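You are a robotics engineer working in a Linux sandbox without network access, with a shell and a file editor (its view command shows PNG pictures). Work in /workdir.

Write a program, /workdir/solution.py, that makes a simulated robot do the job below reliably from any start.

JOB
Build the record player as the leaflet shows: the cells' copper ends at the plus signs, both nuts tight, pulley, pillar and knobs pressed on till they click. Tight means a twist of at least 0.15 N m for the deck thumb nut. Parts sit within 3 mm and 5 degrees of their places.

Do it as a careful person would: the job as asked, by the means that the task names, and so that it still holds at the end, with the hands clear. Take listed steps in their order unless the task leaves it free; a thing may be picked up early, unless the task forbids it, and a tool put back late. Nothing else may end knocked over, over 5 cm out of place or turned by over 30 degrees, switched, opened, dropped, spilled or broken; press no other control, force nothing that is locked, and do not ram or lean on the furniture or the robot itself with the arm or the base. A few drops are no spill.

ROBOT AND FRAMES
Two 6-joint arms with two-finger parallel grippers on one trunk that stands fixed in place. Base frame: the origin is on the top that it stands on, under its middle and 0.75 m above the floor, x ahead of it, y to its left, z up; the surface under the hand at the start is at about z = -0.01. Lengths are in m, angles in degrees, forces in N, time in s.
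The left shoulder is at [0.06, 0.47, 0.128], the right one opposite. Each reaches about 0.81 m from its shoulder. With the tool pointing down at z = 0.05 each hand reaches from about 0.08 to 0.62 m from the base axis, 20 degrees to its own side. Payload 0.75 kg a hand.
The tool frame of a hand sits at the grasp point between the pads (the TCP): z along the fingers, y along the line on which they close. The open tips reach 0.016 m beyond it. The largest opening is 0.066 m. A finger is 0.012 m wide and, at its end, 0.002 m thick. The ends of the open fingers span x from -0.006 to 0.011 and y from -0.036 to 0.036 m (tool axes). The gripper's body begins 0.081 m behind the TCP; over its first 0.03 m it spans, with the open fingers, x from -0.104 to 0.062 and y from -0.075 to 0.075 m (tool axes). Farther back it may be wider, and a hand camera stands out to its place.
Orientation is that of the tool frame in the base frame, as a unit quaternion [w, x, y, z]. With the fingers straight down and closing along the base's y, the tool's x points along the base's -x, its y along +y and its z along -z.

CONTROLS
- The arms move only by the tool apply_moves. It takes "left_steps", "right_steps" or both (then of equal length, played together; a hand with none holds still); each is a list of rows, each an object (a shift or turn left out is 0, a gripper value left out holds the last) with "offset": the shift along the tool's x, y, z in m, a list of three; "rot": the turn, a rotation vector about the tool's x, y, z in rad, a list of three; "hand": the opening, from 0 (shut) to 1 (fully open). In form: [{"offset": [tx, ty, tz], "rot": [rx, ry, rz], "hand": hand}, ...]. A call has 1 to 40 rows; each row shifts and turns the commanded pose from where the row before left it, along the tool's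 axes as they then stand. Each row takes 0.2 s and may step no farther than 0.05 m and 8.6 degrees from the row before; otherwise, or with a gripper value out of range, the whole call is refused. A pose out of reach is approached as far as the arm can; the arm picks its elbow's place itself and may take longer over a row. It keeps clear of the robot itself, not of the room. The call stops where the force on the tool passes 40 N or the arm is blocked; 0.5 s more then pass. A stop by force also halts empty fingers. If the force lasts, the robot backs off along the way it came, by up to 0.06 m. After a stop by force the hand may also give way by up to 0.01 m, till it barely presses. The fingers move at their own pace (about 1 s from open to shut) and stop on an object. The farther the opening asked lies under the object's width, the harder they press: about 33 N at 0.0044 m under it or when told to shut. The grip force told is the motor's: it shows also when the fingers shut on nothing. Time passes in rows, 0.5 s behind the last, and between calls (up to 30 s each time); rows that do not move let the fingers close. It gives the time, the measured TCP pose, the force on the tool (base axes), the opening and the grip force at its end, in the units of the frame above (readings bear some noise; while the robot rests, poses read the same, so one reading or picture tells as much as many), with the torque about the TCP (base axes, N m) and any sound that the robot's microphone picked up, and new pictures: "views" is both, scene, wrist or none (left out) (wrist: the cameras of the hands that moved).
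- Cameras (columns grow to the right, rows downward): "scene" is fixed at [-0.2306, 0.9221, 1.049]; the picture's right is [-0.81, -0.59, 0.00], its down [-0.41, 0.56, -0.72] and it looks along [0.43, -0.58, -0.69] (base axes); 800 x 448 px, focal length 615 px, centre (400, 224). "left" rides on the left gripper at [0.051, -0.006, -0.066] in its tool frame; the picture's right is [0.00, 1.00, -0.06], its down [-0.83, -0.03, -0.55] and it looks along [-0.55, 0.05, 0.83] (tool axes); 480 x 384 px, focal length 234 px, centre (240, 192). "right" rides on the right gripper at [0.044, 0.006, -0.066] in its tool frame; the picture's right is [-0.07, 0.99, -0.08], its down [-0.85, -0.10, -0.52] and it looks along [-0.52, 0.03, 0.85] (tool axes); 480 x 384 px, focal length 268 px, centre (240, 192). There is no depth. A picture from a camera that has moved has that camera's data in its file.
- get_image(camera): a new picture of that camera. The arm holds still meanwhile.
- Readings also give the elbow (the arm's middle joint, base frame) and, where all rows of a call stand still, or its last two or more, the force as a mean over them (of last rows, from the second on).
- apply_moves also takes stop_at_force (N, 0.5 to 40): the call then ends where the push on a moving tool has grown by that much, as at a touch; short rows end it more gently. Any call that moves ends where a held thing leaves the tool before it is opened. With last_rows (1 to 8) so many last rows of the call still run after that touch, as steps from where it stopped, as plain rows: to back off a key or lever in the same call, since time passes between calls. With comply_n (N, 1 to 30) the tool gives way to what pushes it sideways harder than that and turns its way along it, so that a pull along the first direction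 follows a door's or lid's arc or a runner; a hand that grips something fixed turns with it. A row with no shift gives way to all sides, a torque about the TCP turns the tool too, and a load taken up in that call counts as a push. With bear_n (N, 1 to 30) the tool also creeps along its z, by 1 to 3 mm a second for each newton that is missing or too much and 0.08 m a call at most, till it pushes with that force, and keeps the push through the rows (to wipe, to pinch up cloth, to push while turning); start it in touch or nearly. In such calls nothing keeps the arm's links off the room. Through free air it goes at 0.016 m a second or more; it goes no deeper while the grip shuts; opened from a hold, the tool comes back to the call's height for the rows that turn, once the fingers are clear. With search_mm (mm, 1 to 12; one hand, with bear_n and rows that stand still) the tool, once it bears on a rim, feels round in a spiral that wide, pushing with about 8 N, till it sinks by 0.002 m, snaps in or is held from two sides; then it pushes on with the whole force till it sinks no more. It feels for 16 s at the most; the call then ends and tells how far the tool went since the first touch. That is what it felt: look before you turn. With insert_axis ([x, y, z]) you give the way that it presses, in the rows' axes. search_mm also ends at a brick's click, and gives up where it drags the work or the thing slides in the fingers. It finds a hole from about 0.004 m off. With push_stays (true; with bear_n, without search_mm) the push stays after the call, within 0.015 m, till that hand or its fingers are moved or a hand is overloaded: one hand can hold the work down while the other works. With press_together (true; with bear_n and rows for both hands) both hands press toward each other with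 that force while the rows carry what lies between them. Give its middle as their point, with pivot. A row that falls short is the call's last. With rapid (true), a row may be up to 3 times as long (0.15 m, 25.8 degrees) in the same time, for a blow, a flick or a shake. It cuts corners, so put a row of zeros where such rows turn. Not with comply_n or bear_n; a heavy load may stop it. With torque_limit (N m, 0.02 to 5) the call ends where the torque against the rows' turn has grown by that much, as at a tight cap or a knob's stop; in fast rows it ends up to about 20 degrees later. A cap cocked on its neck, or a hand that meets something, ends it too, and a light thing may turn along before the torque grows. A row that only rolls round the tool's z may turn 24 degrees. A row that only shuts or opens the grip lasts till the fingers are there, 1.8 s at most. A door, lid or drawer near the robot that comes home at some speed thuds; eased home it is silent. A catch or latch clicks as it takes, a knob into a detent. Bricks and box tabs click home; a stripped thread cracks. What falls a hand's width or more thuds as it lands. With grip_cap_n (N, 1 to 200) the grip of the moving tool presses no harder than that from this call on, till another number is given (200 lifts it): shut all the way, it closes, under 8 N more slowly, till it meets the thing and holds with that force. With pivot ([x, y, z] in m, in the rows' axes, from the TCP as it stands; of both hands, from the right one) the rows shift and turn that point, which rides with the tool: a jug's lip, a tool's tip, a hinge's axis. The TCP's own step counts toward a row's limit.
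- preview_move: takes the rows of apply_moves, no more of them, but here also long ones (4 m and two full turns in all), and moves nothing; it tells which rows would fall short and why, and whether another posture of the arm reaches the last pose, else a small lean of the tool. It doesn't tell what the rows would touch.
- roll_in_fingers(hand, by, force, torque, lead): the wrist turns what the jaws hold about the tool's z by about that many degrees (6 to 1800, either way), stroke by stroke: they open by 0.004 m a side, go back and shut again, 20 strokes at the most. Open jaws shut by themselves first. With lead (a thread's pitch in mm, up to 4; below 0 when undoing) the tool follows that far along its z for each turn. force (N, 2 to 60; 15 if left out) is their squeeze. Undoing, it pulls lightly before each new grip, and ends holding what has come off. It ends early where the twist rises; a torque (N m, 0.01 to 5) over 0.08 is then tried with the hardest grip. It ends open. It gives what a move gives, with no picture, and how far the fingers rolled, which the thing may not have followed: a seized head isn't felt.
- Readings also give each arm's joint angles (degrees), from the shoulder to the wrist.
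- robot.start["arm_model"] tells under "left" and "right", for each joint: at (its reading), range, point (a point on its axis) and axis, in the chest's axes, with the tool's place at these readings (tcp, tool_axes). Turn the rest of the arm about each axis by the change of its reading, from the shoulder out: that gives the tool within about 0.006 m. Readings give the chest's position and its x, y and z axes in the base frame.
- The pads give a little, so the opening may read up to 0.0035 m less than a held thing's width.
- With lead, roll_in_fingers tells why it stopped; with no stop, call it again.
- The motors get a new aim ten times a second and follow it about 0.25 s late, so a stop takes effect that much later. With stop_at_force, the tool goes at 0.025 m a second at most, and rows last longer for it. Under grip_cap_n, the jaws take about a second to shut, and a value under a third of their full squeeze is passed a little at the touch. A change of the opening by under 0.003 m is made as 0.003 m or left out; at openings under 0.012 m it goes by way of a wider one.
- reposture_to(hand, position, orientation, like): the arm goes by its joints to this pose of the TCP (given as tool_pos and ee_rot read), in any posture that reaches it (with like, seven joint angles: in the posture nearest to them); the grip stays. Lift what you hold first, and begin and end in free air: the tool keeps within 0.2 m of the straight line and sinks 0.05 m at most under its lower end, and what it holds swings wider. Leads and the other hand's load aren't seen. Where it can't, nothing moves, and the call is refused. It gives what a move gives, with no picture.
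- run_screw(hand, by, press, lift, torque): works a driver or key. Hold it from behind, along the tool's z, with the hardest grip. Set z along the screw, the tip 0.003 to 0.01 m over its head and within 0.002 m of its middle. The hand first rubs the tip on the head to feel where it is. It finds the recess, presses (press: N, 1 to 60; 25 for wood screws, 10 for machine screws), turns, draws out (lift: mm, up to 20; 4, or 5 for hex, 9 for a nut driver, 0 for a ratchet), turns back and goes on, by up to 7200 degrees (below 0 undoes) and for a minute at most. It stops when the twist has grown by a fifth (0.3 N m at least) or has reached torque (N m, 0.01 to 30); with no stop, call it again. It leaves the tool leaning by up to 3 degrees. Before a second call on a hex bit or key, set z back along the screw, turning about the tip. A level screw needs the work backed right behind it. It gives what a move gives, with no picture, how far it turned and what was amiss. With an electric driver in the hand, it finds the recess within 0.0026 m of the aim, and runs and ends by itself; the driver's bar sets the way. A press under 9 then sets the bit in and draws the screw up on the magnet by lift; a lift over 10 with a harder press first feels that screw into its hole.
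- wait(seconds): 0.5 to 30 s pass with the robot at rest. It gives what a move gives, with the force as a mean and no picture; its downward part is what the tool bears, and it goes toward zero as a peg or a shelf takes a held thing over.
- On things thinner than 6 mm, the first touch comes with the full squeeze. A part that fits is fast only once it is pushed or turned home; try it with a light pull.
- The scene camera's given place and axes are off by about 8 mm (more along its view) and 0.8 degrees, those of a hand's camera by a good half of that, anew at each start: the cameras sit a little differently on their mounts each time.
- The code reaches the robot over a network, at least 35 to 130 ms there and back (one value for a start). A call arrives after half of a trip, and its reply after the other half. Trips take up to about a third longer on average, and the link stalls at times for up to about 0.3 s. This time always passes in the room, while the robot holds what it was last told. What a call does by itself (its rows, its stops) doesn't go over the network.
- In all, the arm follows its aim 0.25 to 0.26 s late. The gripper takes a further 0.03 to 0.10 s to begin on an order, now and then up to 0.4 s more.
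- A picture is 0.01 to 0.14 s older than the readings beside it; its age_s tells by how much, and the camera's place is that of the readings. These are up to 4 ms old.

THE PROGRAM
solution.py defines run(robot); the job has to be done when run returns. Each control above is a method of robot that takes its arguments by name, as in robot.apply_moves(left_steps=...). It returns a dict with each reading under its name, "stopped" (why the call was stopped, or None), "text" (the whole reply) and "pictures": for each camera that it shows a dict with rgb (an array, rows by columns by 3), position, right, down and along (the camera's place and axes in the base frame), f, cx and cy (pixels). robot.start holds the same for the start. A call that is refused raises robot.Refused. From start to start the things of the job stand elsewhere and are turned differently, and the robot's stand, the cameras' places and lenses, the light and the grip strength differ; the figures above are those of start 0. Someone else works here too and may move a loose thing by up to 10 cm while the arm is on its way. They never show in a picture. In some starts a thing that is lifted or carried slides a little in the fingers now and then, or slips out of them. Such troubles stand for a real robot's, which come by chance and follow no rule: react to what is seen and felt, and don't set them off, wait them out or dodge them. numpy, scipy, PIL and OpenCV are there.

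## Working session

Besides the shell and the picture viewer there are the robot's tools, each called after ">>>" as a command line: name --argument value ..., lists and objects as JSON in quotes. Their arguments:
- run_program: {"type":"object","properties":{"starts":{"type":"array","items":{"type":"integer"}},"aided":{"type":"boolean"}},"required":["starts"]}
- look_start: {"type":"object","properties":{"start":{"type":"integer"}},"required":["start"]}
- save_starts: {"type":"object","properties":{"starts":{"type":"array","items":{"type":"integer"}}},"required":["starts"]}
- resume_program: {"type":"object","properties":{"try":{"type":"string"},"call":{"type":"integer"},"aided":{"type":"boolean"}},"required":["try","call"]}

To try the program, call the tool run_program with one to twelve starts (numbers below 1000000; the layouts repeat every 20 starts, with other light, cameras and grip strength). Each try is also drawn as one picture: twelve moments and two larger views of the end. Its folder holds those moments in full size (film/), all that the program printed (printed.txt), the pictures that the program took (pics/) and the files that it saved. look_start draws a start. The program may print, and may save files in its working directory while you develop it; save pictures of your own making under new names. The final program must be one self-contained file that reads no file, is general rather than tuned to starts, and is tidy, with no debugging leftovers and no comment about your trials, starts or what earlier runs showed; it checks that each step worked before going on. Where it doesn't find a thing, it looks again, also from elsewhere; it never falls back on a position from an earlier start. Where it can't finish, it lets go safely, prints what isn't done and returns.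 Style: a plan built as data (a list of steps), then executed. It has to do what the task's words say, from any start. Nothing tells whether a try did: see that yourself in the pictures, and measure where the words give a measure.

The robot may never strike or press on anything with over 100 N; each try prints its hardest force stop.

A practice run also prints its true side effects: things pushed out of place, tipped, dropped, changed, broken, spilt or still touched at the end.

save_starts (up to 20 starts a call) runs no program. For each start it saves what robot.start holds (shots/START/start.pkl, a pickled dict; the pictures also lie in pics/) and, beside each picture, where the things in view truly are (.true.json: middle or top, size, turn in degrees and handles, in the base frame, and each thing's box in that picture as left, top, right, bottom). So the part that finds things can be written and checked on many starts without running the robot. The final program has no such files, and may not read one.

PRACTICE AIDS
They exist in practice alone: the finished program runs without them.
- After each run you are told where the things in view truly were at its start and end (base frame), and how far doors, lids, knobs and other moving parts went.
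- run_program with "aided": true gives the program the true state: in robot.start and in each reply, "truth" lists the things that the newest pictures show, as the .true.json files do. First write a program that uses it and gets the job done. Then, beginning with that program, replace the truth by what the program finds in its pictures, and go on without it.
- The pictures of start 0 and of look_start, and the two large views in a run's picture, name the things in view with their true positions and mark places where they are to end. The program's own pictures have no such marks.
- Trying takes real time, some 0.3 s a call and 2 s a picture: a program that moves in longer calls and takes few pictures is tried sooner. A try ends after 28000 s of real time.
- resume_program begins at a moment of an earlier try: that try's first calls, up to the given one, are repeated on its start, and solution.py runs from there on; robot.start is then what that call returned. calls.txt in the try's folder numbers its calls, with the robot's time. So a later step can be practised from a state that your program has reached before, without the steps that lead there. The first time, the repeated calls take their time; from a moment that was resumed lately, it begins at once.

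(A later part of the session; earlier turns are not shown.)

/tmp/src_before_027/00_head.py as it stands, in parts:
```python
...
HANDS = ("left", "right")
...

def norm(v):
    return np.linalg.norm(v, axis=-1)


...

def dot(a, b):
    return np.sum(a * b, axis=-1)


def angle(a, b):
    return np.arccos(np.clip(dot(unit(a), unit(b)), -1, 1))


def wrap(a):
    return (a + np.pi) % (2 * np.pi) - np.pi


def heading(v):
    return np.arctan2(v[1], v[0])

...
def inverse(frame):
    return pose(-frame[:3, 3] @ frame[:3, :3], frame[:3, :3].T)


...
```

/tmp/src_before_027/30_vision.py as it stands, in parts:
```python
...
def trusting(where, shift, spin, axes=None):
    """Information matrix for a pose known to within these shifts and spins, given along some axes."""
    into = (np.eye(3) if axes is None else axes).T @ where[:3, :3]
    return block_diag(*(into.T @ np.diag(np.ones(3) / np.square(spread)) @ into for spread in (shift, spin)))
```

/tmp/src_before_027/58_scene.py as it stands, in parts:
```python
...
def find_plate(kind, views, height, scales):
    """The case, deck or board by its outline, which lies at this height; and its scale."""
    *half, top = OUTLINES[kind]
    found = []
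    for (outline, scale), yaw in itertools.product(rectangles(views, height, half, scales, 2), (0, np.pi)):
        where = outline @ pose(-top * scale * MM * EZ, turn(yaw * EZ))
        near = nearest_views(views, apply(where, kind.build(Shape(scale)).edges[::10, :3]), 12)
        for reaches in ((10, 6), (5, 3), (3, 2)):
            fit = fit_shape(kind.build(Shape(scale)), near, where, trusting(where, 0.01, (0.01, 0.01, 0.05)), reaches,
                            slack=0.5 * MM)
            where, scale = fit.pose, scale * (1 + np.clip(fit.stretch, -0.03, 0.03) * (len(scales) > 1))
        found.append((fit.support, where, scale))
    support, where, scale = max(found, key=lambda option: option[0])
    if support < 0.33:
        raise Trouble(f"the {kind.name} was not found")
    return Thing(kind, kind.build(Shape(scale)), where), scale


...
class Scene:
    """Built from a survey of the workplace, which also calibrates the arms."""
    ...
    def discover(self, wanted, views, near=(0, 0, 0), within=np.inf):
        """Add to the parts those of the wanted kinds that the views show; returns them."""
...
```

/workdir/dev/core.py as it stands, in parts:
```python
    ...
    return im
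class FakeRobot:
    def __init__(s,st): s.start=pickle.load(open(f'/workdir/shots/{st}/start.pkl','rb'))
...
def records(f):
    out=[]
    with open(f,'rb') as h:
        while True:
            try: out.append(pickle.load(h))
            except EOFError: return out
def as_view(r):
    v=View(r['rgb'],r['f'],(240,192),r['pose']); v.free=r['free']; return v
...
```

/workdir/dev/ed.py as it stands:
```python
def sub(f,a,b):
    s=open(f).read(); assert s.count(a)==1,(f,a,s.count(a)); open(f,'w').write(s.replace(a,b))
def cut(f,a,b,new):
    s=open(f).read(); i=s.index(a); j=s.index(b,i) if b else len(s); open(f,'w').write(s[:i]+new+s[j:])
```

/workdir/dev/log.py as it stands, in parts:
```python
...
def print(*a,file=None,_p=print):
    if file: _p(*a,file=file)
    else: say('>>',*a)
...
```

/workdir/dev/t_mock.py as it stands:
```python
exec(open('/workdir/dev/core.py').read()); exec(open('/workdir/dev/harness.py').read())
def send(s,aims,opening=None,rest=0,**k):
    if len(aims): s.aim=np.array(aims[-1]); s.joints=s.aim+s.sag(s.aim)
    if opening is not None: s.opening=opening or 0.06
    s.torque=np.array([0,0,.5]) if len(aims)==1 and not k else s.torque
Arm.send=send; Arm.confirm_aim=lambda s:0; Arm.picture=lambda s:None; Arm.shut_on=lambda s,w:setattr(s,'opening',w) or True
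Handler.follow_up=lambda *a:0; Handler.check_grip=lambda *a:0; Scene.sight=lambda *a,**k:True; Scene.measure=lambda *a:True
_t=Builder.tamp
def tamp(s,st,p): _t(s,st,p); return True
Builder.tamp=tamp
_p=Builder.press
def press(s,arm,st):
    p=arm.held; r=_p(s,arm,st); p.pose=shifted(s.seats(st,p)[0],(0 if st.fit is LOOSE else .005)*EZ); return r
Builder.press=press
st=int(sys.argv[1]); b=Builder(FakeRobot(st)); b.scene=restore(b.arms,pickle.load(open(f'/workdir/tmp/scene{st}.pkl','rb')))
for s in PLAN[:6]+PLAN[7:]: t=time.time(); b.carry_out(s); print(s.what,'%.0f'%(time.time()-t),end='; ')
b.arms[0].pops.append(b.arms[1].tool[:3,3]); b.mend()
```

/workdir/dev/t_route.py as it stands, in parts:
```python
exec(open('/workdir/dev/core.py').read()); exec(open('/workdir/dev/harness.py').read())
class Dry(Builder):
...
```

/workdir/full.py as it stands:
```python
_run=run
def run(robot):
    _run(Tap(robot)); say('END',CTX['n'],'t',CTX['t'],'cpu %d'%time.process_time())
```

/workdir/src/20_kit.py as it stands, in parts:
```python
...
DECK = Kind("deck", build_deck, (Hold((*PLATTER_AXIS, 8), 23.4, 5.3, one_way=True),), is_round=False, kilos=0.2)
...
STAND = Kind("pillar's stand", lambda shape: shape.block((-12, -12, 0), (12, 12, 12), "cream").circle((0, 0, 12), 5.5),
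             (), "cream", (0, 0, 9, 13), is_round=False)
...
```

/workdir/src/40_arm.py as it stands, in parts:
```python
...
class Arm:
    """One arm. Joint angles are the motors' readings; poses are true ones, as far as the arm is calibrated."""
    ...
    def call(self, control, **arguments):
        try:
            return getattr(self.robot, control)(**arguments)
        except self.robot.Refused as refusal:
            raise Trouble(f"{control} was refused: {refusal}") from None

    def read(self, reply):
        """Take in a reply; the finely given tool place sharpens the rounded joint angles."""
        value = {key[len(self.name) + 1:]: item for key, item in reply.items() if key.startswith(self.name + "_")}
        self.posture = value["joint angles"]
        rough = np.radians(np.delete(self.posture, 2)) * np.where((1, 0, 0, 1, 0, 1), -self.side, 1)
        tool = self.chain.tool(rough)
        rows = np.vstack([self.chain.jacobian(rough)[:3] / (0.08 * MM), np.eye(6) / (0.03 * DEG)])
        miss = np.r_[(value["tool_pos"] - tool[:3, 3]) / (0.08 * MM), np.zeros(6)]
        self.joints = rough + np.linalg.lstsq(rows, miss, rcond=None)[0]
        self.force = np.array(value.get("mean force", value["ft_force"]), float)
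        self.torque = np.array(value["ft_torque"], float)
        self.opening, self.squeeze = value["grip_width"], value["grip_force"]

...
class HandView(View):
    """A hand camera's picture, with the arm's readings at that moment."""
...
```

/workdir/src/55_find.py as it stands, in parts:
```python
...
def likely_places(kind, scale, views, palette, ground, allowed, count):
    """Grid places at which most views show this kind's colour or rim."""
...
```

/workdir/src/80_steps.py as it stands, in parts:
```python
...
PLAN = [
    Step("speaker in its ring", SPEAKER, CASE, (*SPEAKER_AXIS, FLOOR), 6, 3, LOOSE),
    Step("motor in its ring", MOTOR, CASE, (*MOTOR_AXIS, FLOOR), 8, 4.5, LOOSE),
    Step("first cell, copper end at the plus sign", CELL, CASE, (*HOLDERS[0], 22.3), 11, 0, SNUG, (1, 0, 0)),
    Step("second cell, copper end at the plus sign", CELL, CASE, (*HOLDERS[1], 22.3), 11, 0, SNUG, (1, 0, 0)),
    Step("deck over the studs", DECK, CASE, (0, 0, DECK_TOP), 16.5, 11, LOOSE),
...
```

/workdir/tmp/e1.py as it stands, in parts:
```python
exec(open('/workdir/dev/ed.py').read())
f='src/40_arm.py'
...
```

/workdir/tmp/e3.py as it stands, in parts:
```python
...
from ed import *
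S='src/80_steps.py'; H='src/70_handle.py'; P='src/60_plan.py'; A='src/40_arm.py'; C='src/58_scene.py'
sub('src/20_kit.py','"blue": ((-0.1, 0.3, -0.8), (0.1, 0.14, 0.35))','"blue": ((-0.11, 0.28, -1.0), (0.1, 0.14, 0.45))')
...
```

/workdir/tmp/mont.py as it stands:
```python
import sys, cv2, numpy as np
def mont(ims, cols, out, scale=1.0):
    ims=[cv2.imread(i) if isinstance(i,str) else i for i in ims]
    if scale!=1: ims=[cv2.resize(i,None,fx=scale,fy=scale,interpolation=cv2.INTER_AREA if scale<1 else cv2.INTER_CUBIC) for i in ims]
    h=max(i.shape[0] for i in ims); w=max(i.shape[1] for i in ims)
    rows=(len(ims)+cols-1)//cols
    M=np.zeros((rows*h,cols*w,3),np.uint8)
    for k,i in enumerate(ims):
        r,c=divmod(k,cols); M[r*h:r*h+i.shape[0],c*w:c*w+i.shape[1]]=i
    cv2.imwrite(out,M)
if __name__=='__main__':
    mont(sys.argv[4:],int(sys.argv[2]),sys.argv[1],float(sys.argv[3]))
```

```bash
cd /workdir && cat src/30_vision.py src/50_calibrate.py; nproc; env | grep -i thread
```

```text
# ---------------------------------------------------------------------------
# Pictures, and fitting shapes to their edges
# ---------------------------------------------------------------------------

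OPPONENT = np.array([[1 / 3, 1 / 3, 1 / 3], [0.8, -0.8, 0], [0.35, 0.35, -0.7]], np.float32)


class View:
    """One picture with its camera's pose; `free` marks the pixels that the robot itself does not cover."""

    def __init__(self, rgb, focal, centre, camera_pose):
        self.rgb = np.ascontiguousarray(rgb, np.uint8)
        self.focal, self.centre, self.pose = focal, np.array(centre) - 0.5, camera_pose
        self.free = np.ones(self.rgb.shape[:2], np.uint8)

    def seen_from(self, frame):
        """The same picture with its camera's pose given in another frame."""
        other = copy.copy(self)
        other.pose = inverse(frame) @ self.pose
        return other

    @lru_cache(12)
    def slopes(self):
        """Colour gradients along columns and rows, and the contrast that counts as a clear edge at each pixel."""
        colour = cv2.GaussianBlur(cv2.transform(self.rgb.astype(np.float32), OPPONENT), (0, 0), 0.7)
        clear = 1.2 + 0.02 * cv2.GaussianBlur(colour[..., 0], (0, 0), 2.0)
        return cv2.Scharr(colour, -1, 1, 0) / 32, cv2.Scharr(colour, -1, 0, 1) / 32, clear

    @lru_cache(6)
    def edge_field(self):
        """The edges, widened a little, as vectors of twice their normal's direction."""
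        by_column, by_row, clear = self.slopes()
        doubled = ((by_column + 1j * by_row) ** 2).sum(-1)
        return ndimage.gaussian_filter(doubled / (abs(doubled) + 1.5 * clear ** 2), 0.7)

    def project(self, points):
        local = (points - self.pose[:3, 3]) @ self.pose[:3, :3]
        return local[..., :2] / np.maximum(local[..., 2:], 1e-4) * self.focal + self.centre

    def rays(self, pixels):
        flat = (np.asarray(pixels) - self.centre) / self.focal
        return unit(np.concatenate([flat, np.ones_like(flat[..., :1])], -1)) @ self.pose[:3, :3].T

    def shows(self, points):
        return lookup(self.free, self.project(points)) > 0


def lookup(image, pixels):
    """The image's values at the nearest pixels; zero outside it."""
    column, row = np.moveaxis(np.rint(np.clip(pixels, -1, 9999)).astype(np.int32), -1, 0)
    height, width = image.shape[:2]
    inside = (column >= 0) & (column < width) & (row >= 0) & (row < height)
    values = image[np.where(inside, row, 0), np.where(inside, column, 0)]
    return values * inside.reshape(inside.shape + (1,) * (image.ndim - 2))


def sample(image, pixels):
    return cv2.remap(image, pixels.astype(np.float32), None, cv2.INTER_CUBIC, borderMode=cv2.BORDER_REPLICATE)


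def unhidden(view, shape, where, points, wanted, others):
    """The numbers of those wanted points of a placed shape that nothing hides from the view."""
    eye = apply(inverse(where), view.pose[:3, 3])
    index = np.flatnonzero(wanted & view.shows(apply(where, points)))
    index = index[~shape.hides(points[index], eye)]
    for other in others:
        index = index[~other.hides(apply(where, points[index]), view.pose[:3, 3])]
    return index


def visible_outline(view, shape, where, others=(), reach=2.0):
    """The edge points of a placed shape that the view can show: index, point, image normal and weight."""
    eye = apply(inverse(where), view.pose[:3, 3])
    points, insets, tangents, weight = shape.outline(eye, (reach + 1.5) / view.focal)
    index = unhidden(view, shape, where, points, weight > 0, others)
    points = (points + insets)[index]
    step = view.project(apply(where, points + 1e-5 * tangents[index])) - view.project(apply(where, points))
    return index, points, unit(np.c_[step[:, 1], -step[:, 0]]), weight[index]


def find_edges(view, pixels, normals, reach):
    """Along each normal, the offset of the likeliest edge and how clear it is (0 to 1)."""
    offsets = np.arange(-int(2 * reach) - 1, int(2 * reach) + 2) / 2
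    line = pixels[:, None] + offsets[:, None] * normals[:, None]
    side = np.c_[-normals[:, 1], normals[:, 0]][:, None]
    by_column, by_row, clear = view.slopes()
    by_column, by_row = (sum(sample(g, line + k * side) for k in (-1.2, 0, 1.2)) / 3 for g in (by_column, by_row))
    nx, ny = normals[:, None, :1], normals[:, None, 1:]
    across, along = norm(by_column * nx + by_row * ny), norm(by_row * nx - by_column * ny)
    strength = np.maximum(across - along, 0) / sample(clear, line)
    before, here, after = across[:, :-2], across[:, 1:-1], across[:, 2:]
    strength = (strength * lookup(view.free, line))[:, 1:-1] * (here >= before) * (here > after)
    found = offsets[1:-1] + 0.25 * (before - after) / np.minimum(before - 2 * here + after, -1e-6)
    appeal = strength / (strength + 2.5) * np.exp(-(offsets[1:-1] / reach) ** 2)
    best = np.arange(len(pixels)), appeal.argmax(1)
    return np.clip(found[best], -reach - 1, reach + 1), strength[best] ** 2 / (strength[best] ** 2 + 0.5)


@dataclass
class Fit:
    pose: np.ndarray
    information: np.ndarray
    support: float      # share of the expected outline that the pictures confirm
    seen: float         # how many outline points were in view
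    stretch: float = 0.0        # by what share the shape looks larger than it is modelled


def fit_shape(shape, views, start, trust, reaches=(5, 3, 2, 1.5), others=(), slack=0.0, expected=None):
    """Refine a shape's pose on image edges.

    `trust` is the information matrix of the expected pose, for twists in the shape's frame;
    `slack` is how far each camera may stand off its given place.
    """
    where = start
    expected = start if expected is None else expected
    for reach in reaches:
        terms = []
        for view in views:
            _, points, normals, weight = visible_outline(view, shape, where, others, reach)
            if len(points) < 4:
                continue
            offset, clear = find_edges(view, view.project(apply(where, points)), normals, reach)
            into = inverse(view.pose) @ where
            local = apply(into, points)
            pull = np.c_[normals, -dot(normals, local[:, :2]) / local[:, 2]] * view.focal / local[:, 2:]
            pull = pull @ into[:3, :3]
            play = normals * slack * view.focal / local[:, 2:]
            terms.append((np.c_[pull, np.cross(points, pull)], play, offset, clear, weight, dot(pull, points)))
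        if not terms:
            return Fit(where, np.zeros((6, 6)), 0.0, 0.0)
        offset, clear, weight, growth = (np.concatenate([term[i] for term in terms]) for i in (2, 3, 4, 5))
        jacobian = np.c_[np.vstack([term[0] for term in terms]), block_diag(*(term[1] for term in terms))]
        prior = block_diag(trust, np.eye(2 * len(terms)))
        drift = np.r_[to_twist(inverse(where) @ expected), np.zeros(2 * len(terms))]
        miss = offset
        for width in np.array([0.7, 0.45, 0.3, 0.3]) * reach:
            share = weight * clear / (1 + (miss / width) ** 2) ** 2 / (0.4 * reach) ** 2
            normal = jacobian.T @ (jacobian * share[:, None])
            step = np.linalg.solve(normal + prior, jacobian.T @ (share * offset) + prior @ drift)
            miss = offset - jacobian @ step
        where = where @ from_twist(step)
    support = np.sum(weight * clear * np.exp(-(miss / 0.9) ** 2)) / np.sum(weight)
    growth -= jacobian @ np.linalg.solve(normal + prior, jacobian.T @ (share * growth))
    return Fit(where, normal[:6, :6], support, np.sum(weight), share * growth @ miss / (share * growth @ growth + 1))


def trusting(where, shift, spin, axes=None):
    """Information matrix for a pose known to within these shifts and spins, given along some axes."""
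    into = (np.eye(3) if axes is None else axes).T @ where[:3, :3]
    return block_diag(*(into.T @ np.diag(np.ones(3) / np.square(spread)) @ into for spread in (shift, spin)))
# ---------------------------------------------------------------------------
# Calibration: where the cameras sit, and how far the joints' readings are off
# ---------------------------------------------------------------------------

def finger_edges(opening):
    """The edges of both fingers that their camera sees, in the tool frame."""
    shape = Shape(spacing=1.5)
    for side in (1, -1):
        for start, end, weight in FINGER_LINES:
            ends = (np.array([start, end]) + opening / 2 / MM * EY) * (1, side, 1)
            shape.line(*ends, -side * EY, -side * EY, crease=weight)
    return shape


def calibrate_mount(arm, views):
    """Place the camera against the fingers, which alone stay sharp in the mean of its pictures."""
    mean = View(np.mean([view.rgb for view in views], 0).round(), views[0].focal, views[0].centre + 0.5, arm.mount)
    fingers, trust = finger_edges(views[0].opening), trusting(np.eye(4), 3.5 * MM, 0.45 * DEG)
    fits = [fit_shape(fingers, [mean], pose(np.multiply(start, 4 * MM)), trust, (12, 8, 5, 3, 2, 1.5),
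                      expected=np.eye(4)) for start in itertools.product((-1, 0, 1), repeat=3)]
    best = max(fits, key=lambda fit: fit.support)
    if best.support < 0.4:
        raise Trouble(f"the {arm.name} camera does not show the fingers")
    arm.mount = inverse(best.pose) @ arm.mount


def match_features(views):
    """Pairs of picture points that look alike: the two views' numbers and the rays in their cameras' axes."""
    sift, found, pairs, rays = cv2.SIFT_create(900, contrastThreshold=0.015), [], [], []
    for view in views:
        grey = cv2.cvtColor(view.rgb, cv2.COLOR_RGB2GRAY)
        points, looks = sift.detectAndCompute(grey, cv2.erode(view.free, np.ones((9, 9))))
        pixels = np.reshape([point.pt for point in points], (-1, 2)) - 0.25
        looks = np.sqrt(looks / looks.sum(1, keepdims=True)) if points else None
        found.append((view.rays(pixels) @ view.pose[:3, :3], looks))
    for (i, (rays_i, looks_i)), (j, (rays_j, looks_j)) in itertools.combinations(enumerate(found), 2):
        if min(len(rays_i), len(rays_j)) < 8:
            continue
        unlike = 1 - looks_i @ looks_j.T
        own, other = np.arange(len(unlike)), unlike.argmin(1)
        keep, nearest = unlike.argmin(0)[other] == own, unlike[own, other]
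        unlike[own, other] = 1
        keep &= nearest < 0.6 * unlike.min(1)
        if keep.sum() >= 8:
            chosen = np.flatnonzero(keep)[np.argsort(nearest[keep])[:80]]
            pairs += [(i, j)] * len(chosen)
            rays += list(np.stack([rays_i[chosen], rays_j[other[chosen]]], 1))
    return np.array(pairs), np.array(rays)


def crossings(cameras, pairs, rays):
    """For pairs of rays: the angle by which they miss each other, and where they come nearest."""
    first, second = np.einsum("nkij,nkj->kni", cameras[pairs, :3, :3], rays)
    base = cameras[pairs[:, 1], :3, 3] - cameras[pairs[:, 0], :3, 3]
    normal, beside_first, beside_second = np.cross(first, second), np.cross(base, first), np.cross(base, second)
    miss = dot(base, normal) / np.hypot(norm(beside_first), norm(beside_second))
    depth = dot(beside_second, normal) / np.maximum(dot(normal, normal), 1e-12)
    depth = np.where((depth > 0) & (norm(normal) > 0.2), depth, np.nan)
    return miss, cameras[pairs[:, 0], :3, 3] + depth[:, None] * first


def edge_sightings(views, things, reach):
    """The things' edges as found in the views: view, thing, point on it, normal of the plane of sight, weight."""
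    rows = []
    for number, view in enumerate(views):
        for index, thing in enumerate(things):
            others = [other for other in things if other is not thing]
            _, points, normals, weight = visible_outline(view, thing.shape, thing.pose, others, reach)
            if len(points) < 4:
                continue
            pixels = view.project(apply(thing.pose, points))
            offset, clear = find_edges(view, pixels, normals, reach)
            pixels += offset[:, None] * normals
            planes = unit(np.cross(view.rays(pixels), view.rays(pixels + normals[:, ::-1] * (1, -1))))
            rows.append((np.full(len(points), number), np.full(len(points), index), points,
                         planes @ view.pose[:3, :3], weight * clear * 60 / (30 + weight.sum())))
    return [np.concatenate(column) for column in zip(*rows)]


class Calibration:
    """Finds the errors of each arm's joint zeros, stand and wrist at which all pictures agree."""

    def __init__(self, arms, views):
        self.arms = arms
        self.views = [view for arm in arms for view in views if view.arm is arm]
        self.readings = [np.array([view.joints for view in views if view.arm is arm]) for arm in arms]
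        self.prior = np.diag(np.tile(ERROR_SPREAD, 2) ** -2)
        for arm in arms:
            calibrate_mount(arm, [view for view in views if view.arm is arm])
        self.adopt(np.zeros(36))
        self.pairs, self.rays = match_features(self.views)

    def adopt(self, errors):
        self.errors = errors
        self.cameras(errors)
        for view in self.views:
            view.place()

    def cameras(self, errors):
        """Give the arms these errors; returns where that puts the camera of each view."""
        for arm, (zero, stand, wrist) in zip(self.arms, errors[:36].reshape(2, 3, 6)):
            arm.zero_error, arm.stand_error, arm.wrist_error = zero, from_twist(stand), from_twist(wrist)
        return np.concatenate([arm.tool_at(readings) @ arm.mount for arm, readings in zip(self.arms, self.readings)])

    @staticmethod
    def solve(misses, weights, values, prior, widths):
        """Robust least squares; misses beyond each of the widths in turn count less and less."""
        for width in widths:
            miss = misses(values)
            slopes = np.transpose([(misses(values + 1e-6 * step) - miss) / 1e-6 for step in np.eye(len(values))])
            share = 0.2 * weights / (width ** 2 * (1 + (miss / width) ** 2) ** 1.5)
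            values = values - np.linalg.solve(slopes.T @ (slopes * share[:, None]) + prior,
                                              slopes.T @ (share * miss) + prior @ values)
        return values

    def on_features(self):
        self.adopt(self.solve(lambda errors: crossings(self.cameras(errors), self.pairs, self.rays)[0], 1.0,
                              self.errors, self.prior, np.r_[np.geomspace(4, 0.15, 14), 0.15, 0.15] * DEG))

    def on_things(self, things, reach):
        """Refine on the edges of level things, whose poses follow; returns by what share they look too small."""
        number, index, points, planes, weights = edge_sightings(self.views, things, reach)
        level = [pose(thing.pose[:3, 3], turn(heading(thing.pose[:3, 0]) * EZ)) for thing in things]

        def placed(values):
            return np.array([where @ from_twist(twist) for where, twist in zip(level, values[36:-1].reshape(-1, 6))])

        def misses(values):
            cameras, frames = self.cameras(values), placed(values)[index]
            sight = np.einsum("nij,nj->ni", frames[:, :3, :3], points * (1 + values[-1])) + frames[:, :3, 3]
            off_plane = np.einsum("ni,nij,nj->n", unit(sight - cameras[number, :3, 3]), cameras[number, :3, :3], planes)
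            return np.r_[crossings(cameras, self.pairs, self.rays)[0], off_plane]

        values = np.r_[self.errors, np.ravel([to_twist(inverse(a) @ b.pose) for a, b in zip(level, things)]), 0]
        upright = trusting(np.eye(4), 0.1, (0.03 * DEG, 0.03 * DEG, 1))
        values = self.solve(misses, np.r_[np.full(len(self.pairs), 0.5), weights], values,
                            block_diag(self.prior, *[upright] * len(things), 100), np.array([0.1, 0.06]) * reach * DEG)
        self.adopt(values[:36])
        for thing, where in zip(things, placed(values)):
            thing.pose = where
        return values[-1]

    def points(self):
        """Where matching rays meet."""
        miss, points = crossings(self.cameras(self.errors), self.pairs, self.rays)
        return points[(abs(miss) < 0.4 * DEG) & np.isfinite(points[:, 0])]


ERROR_SPREAD = np.r_[np.radians([1.0, 1, 1, 2, 2, 4]), np.repeat([1.5 * MM, 0.2 * DEG, 1.2 * MM, 0.6 * DEG], 3)]
FINGER_LINES = (((-1.48, 0, 15.85), (8.78, 0, 15.85), 1), ((-1.48, 0, 15.85), (-9.6, 0, -35), 1),
                ((8.78, 0.7, 15.85), (17.7, 11.7, -20), 1), ((12.35, 0, 1.5), (17.7, 0, -20), 0.3),
                ((4.72, 0, -5.28), (0.24, 0, -30), 0.5), ((4.72, 0, -5.28), (13.2, 0, -35), 1))
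2
```

```bash
cd /workdir && cat > dev/t_prof.py <<'E'
exec(open('/workdir/dev/core.py').read())
import cProfile,pstats,time
r=sys.argv[1].split('/'); R=records(f'/workdir/runs/{r[0]}_start{r[1]}/views.pkl')[:36]
rb=FakeRobot(int(r[1])%20); A=[Arm(rb,h) for h in HANDS]; V=[]
for x in R:
    a=A[HANDS.index(x['hand'])]; v0=as_view(x); a.joints=x['joints']; a.mount=inverse(x['tool'])@v0.pose
    V.append(HandView(a,dict(rgb=v0.rgb,f=v0.focal,cx=v0.centre[0],cy=v0.centre[1])))
p=cProfile.Profile(); p.enable(); t=time.time(); c=time.process_time()
sc=Scene(A,V); print('scene',time.time()-t,time.process_time()-c)
sc.discover([s.kind for s in PLAN if s.kind is not DECK]+[STAND],V); print('all',time.time()-t,time.process_time()-c,len(sc.parts))
p.disable(); pstats.Stats(p).sort_stats('cumtime').print_stats(32)
E
OMP_NUM_THREADS=1 OPENBLAS_NUM_THREADS=1 python3 dev/t_prof.py 028/29 | cut -c1-130 | grep -v "^$"
```

```text
scene 16.790628910064697 17.439513095
all 119.53709316253662 120.325863997 16
         46689533 function calls (46681618 primitive calls) in 118.684 seconds
   Ordered by: cumulative time
   List reduced from 420 to 32 due to restriction <32>
   ncalls  tottime  percall  cumtime  percall filename:lineno(function)
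        1    0.003    0.003  102.746  102.746 /workdir/src/58_scene.py:123(discover)
       12    0.009    0.001  102.162    8.513 /workdir/src/58_scene.py:111(candidates)
       96    0.398    0.004   93.905    0.978 /workdir/src/55_find.py:141(recognise)
     8731   13.221    0.002   73.545    0.008 /workdir/src/55_find.py:110(likeness)
    48863    0.891    0.000   43.371    0.001 /workdir/src/30_vision.py:71(visible_outline)
    83371    0.887    0.000   29.535    0.000 /workdir/src/30_vision.py:61(unhidden)
      639    0.750    0.001   23.323    0.036 /workdir/src/30_vision.py:108(fit_shape)
   118881    7.194    0.000   21.734    0.000 /workdir/src/10_shape.py:160(hides)
  1942962   18.682    0.000   18.682    0.000 {method 'reduce' of 'numpy.ufunc' objects}
    48863    4.388    0.000   18.453    0.000 /workdir/src/10_shape.py:133(outline)
   176481   14.784    0.000   18.423    0.000 /workdir/src/30_vision.py:48(lookup)
        1    0.002    0.002   16.791   16.791 /workdir/src/58_scene.py:56(__init__)
    35510    0.090    0.000   11.166    0.000 /workdir/src/55_find.py:220(hides)
        3    0.003    0.001    9.482    3.161 /workdir/src/58_scene.py:10(find_plate)
   791099    0.583    0.000    9.067    0.000 /workdir/src/00_head.py:24(norm)
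    14016    1.546    0.000    8.999    0.001 /workdir/src/30_vision.py:81(find_edges)
       12    0.404    0.034    7.713    0.643 /workdir/src/55_find.py:92(likely_places)
   499469    2.526    0.000    7.226    0.000 /workdir/src/00_head.py:33(dot)
    37495    1.160    0.000    5.515    0.000 /workdir/src/55_find.py:88(sureness)
   344519    5.344    0.000    5.344    0.000 /workdir/src/30_vision.py:36(project)
        3    0.328    0.109    4.915    1.638 /workdir/src/55_find.py:28(rectangles)
        9    0.718    0.080    4.730    0.526 /workdir/src/55_find.py:16(level_edges)
    89634    0.212    0.000    4.699    0.000 /workdir/src/30_vision.py:44(shows)
    98436    0.071    0.000    4.583    0.000 /workdir/src/30_vision.py:57(sample)
    42048    0.078    0.000    4.544    0.000 /workdir/src/30_vision.py:87(<genexpr>)
   389362    1.321    0.000    4.472    0.000 /workdir/src/00_head.py:28(unit)
    28044    0.154    0.000    4.466    0.000 {built-in method builtins.sum}
    98436    4.373    0.000    4.373    0.000 {remap}
```

```bash
cd /workdir && python3 - <<'E'
exec(open('dev/ed.py').read())
f='src/00_head.py'
cut(f,'def norm(v):','def angle(','''def dot(a, b):
    return np.einsum("...i,...i->...", a, b)


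def norm(v):
    return np.sqrt(dot(v, v))


def unit(v):
    v = np.asarray(v, float)
    return v / np.maximum(norm(v), 1e-12)[..., None]


''')
f='src/30_vision.py'
cut(f,'''    column, row = np.moveaxis(np.rint(np.clip(pixels, -1, 9999))''','def sample','''    column, row = np.moveaxis(np.rint(np.clip(pixels, -1, 9999)).astype(np.int32), -1, 0)
    height, width, *channels = image.shape
    values = image.reshape(-1, *channels).take(row * width + column, axis=0, mode="clip")
    values[(column < 0) | (column >= width) | (row < 0) | (row >= height)] = 0
    return values


''')
cut(f,'''@dataclass
class Fit''','def fit_shape','''@dataclass
class Fit:
    pose: np.ndarray
    support: float = 0.0        # share of the expected outline that the pictures confirm
    stretch: float = 0.0        # by what share the shape looks larger than it is modelled


''')
sub(f,'Fit(where, np.zeros((6, 6)), 0.0, 0.0)','Fit(where)')
sub(f,'Fit(where, normal[:6, :6], support, np.sum(weight), share','Fit(where, support, share')
f='src/58_scene.py'
sub(f,'''        found = []
        for place in likely_places(''','''        found = []
        views[0].arm.keep_link()
        for place in likely_places(''')
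sub('src/40_arm.py','''    def read(self, reply):''','''    def keep_link(self):
        """Ask something that moves nothing, so that the link does not lie idle through a long computation."""
        self.call("preview_move", **{self.name + "_steps": [{}]})

    def read(self, reply):''')
E
grep -n "information\|\.seen\b\|axes=None\|trusting(.*,.*,.*,.*)" src/*.py dev/log.py dev/harness.py | cut -c1-160; grep -n "class FakeRobot" -A8 dev/core.py; sed -i 's/^class FakeRobot:/class FakeRobot:\n    def preview_move(s,**k): pass/' dev/core.py; OMP_NUM_THREADS=1 OPENBLAS_NUM_THREADS=1 python3 dev/t_prof.py 028/29 | cut -c1-130 | grep -v "^$" | head -24
```

```text
src/30_vision.py:109:    `trust` is the information matrix of the expected pose, for twists in the shape's frame;
src/30_vision.py:145:def trusting(where, shift, spin, axes=None):
src/50_calibrate.py:135:        upright = trusting(np.eye(4), 0.1, (0.03 * DEG, 0.03 * DEG, 1))
src/55_find.py:157:            trust = trusting(where, np.multiply(shift, MM), np.radians(spin))
src/58_scene.py:18:            fit = fit_shape(kind.build(Shape(scale)), near, where, trusting(where, 0.01, (0.01, 0.01, 0.05)), reaches,
src/58_scene.py:149:            fit = max((fit_shape(part.shape, views, where, trusting(where, 3 * MM, spin), (12, 8, 5, 3, 2), others,
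src/58_scene.py:169:        trust = trusting(thing.pose, np.multiply((1.5, 1.5, height), MM), np.radians([tilt, tilt, 0.3]))
src/70_handle.py:91:            trust = trusting(start, np.multiply((1.2, 1.2, height_doubt), MM), np.radians([0.3, 0.3, 2]))
src/70_handle.py:124:            trust = trusting(arm.grip, np.multiply(shift, MM), np.radians(spin))
26:class FakeRobot:
27-    def __init__(s,st): s.start=pickle.load(open(f'/workdir/shots/{st}/start.pkl','rb'))
28-def load_survey(st):
29-    rb=FakeRobot(st); arms={h:Arm(rb,h) for h in HANDS}; views=[]
30-    f=sorted(glob.glob(f'/workdir/runs/*_start{st}/survey.pkl'))[-1]
31-    for h,q,o,p,t in pickle.load(open(f,'rb')):
32-        a=arms[h]; a.joints,a.opening=q,o
33-        v=HandView(a,p); v.given=pose(p['position'],np.transpose([p['right'],p['down'],p['along']])); views.append(v)
34-    return rb,arms,views
scene 15.555957794189453 16.217725985
all 104.25531125068665 105.31629396999999 16
         47008152 function calls (47000237 primitive calls) in 103.411 seconds
   Ordered by: cumulative time
   List reduced from 421 to 32 due to restriction <32>
   ncalls  tottime  percall  cumtime  percall filename:lineno(function)
        1    0.002    0.002   88.699   88.699 /workdir/src/58_scene.py:124(discover)
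       12    0.008    0.001   88.228    7.352 /workdir/src/58_scene.py:111(candidates)
       96    0.379    0.004   81.120    0.845 /workdir/src/55_find.py:141(recognise)
     8731   13.074    0.001   62.752    0.007 /workdir/src/55_find.py:110(likeness)
    48863    0.860    0.000   37.169    0.001 /workdir/src/30_vision.py:71(visible_outline)
    83371    0.875    0.000   24.713    0.000 /workdir/src/30_vision.py:61(unhidden)
      639    0.740    0.001   21.012    0.033 /workdir/src/30_vision.py:106(fit_shape)
   118881    7.213    0.000   17.607    0.000 /workdir/src/10_shape.py:160(hides)
    48863    4.317    0.000   16.146    0.000 /workdir/src/10_shape.py:133(outline)
        1    0.002    0.002   15.556   15.556 /workdir/src/58_scene.py:56(__init__)
   176481    6.893    0.000   12.623    0.000 /workdir/src/30_vision.py:48(lookup)
   651757   10.100    0.000   10.100    0.000 {method 'reduce' of 'numpy.ufunc' objects}
    35510    0.086    0.000    9.058    0.000 /workdir/src/55_find.py:220(hides)
        3    0.003    0.001    8.857    2.952 /workdir/src/58_scene.py:10(find_plate)
    14016    1.526    0.000    8.307    0.001 /workdir/src/30_vision.py:81(find_edges)
  1290568    1.638    0.000    6.856    0.000 /workdir/src/00_head.py:24(dot)
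       12    0.409    0.034    6.610    0.551 /workdir/src/55_find.py:92(likely_places)
   344519    5.372    0.000    5.372    0.000 /workdir/src/30_vision.py:36(project)
```

```bash
cd /workdir && python3 - <<'E'
exec(open('dev/ed.py').read())
cut('src/30_vision.py','def trusting(',None,'''def trusting(where, shift, spin):
    """Information matrix for a pose known to within these shifts and spins, given along the outer frame's axes."""
    into = where[:3, :3]
    return block_diag(*(into.T @ np.diag(np.ones(3) / np.square(spread)) @ into for spread in (shift, spin)))
''')
E
python3 dev/t_mock.py 4 2>&1 | tail -3; cat dev/build.sh; rm -rf runs/028_* ; for r in 0{01..22}; do rm -rf runs/${r}_*/pics; done; bash dev/build.sh dev/harness.py dev/log.py full.py
```

```text
speaker in its ring 1; motor in its ring 1; first cell, copper end at the plus sign 1; second cell, copper end at the plus sign 1; deck over the studs 1; first nut tight 2; pillar pressed in 1; pulley pressed on 1; first knob pressed on 1; second knob pressed on 1; idler on its pin 1; platter on its boss 1; tone arm on the pillar and in its rest 1; counterweight on the tone arm 1; cd /workdir; python3 - "$@" <<'PY'
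import glob,sys
open('solution.py','w').write('\n\n\n'.join(open(f).read().strip('\n') for f in sorted(glob.glob('src/*.py'))+sys.argv[1:])+'\n')
PY
```

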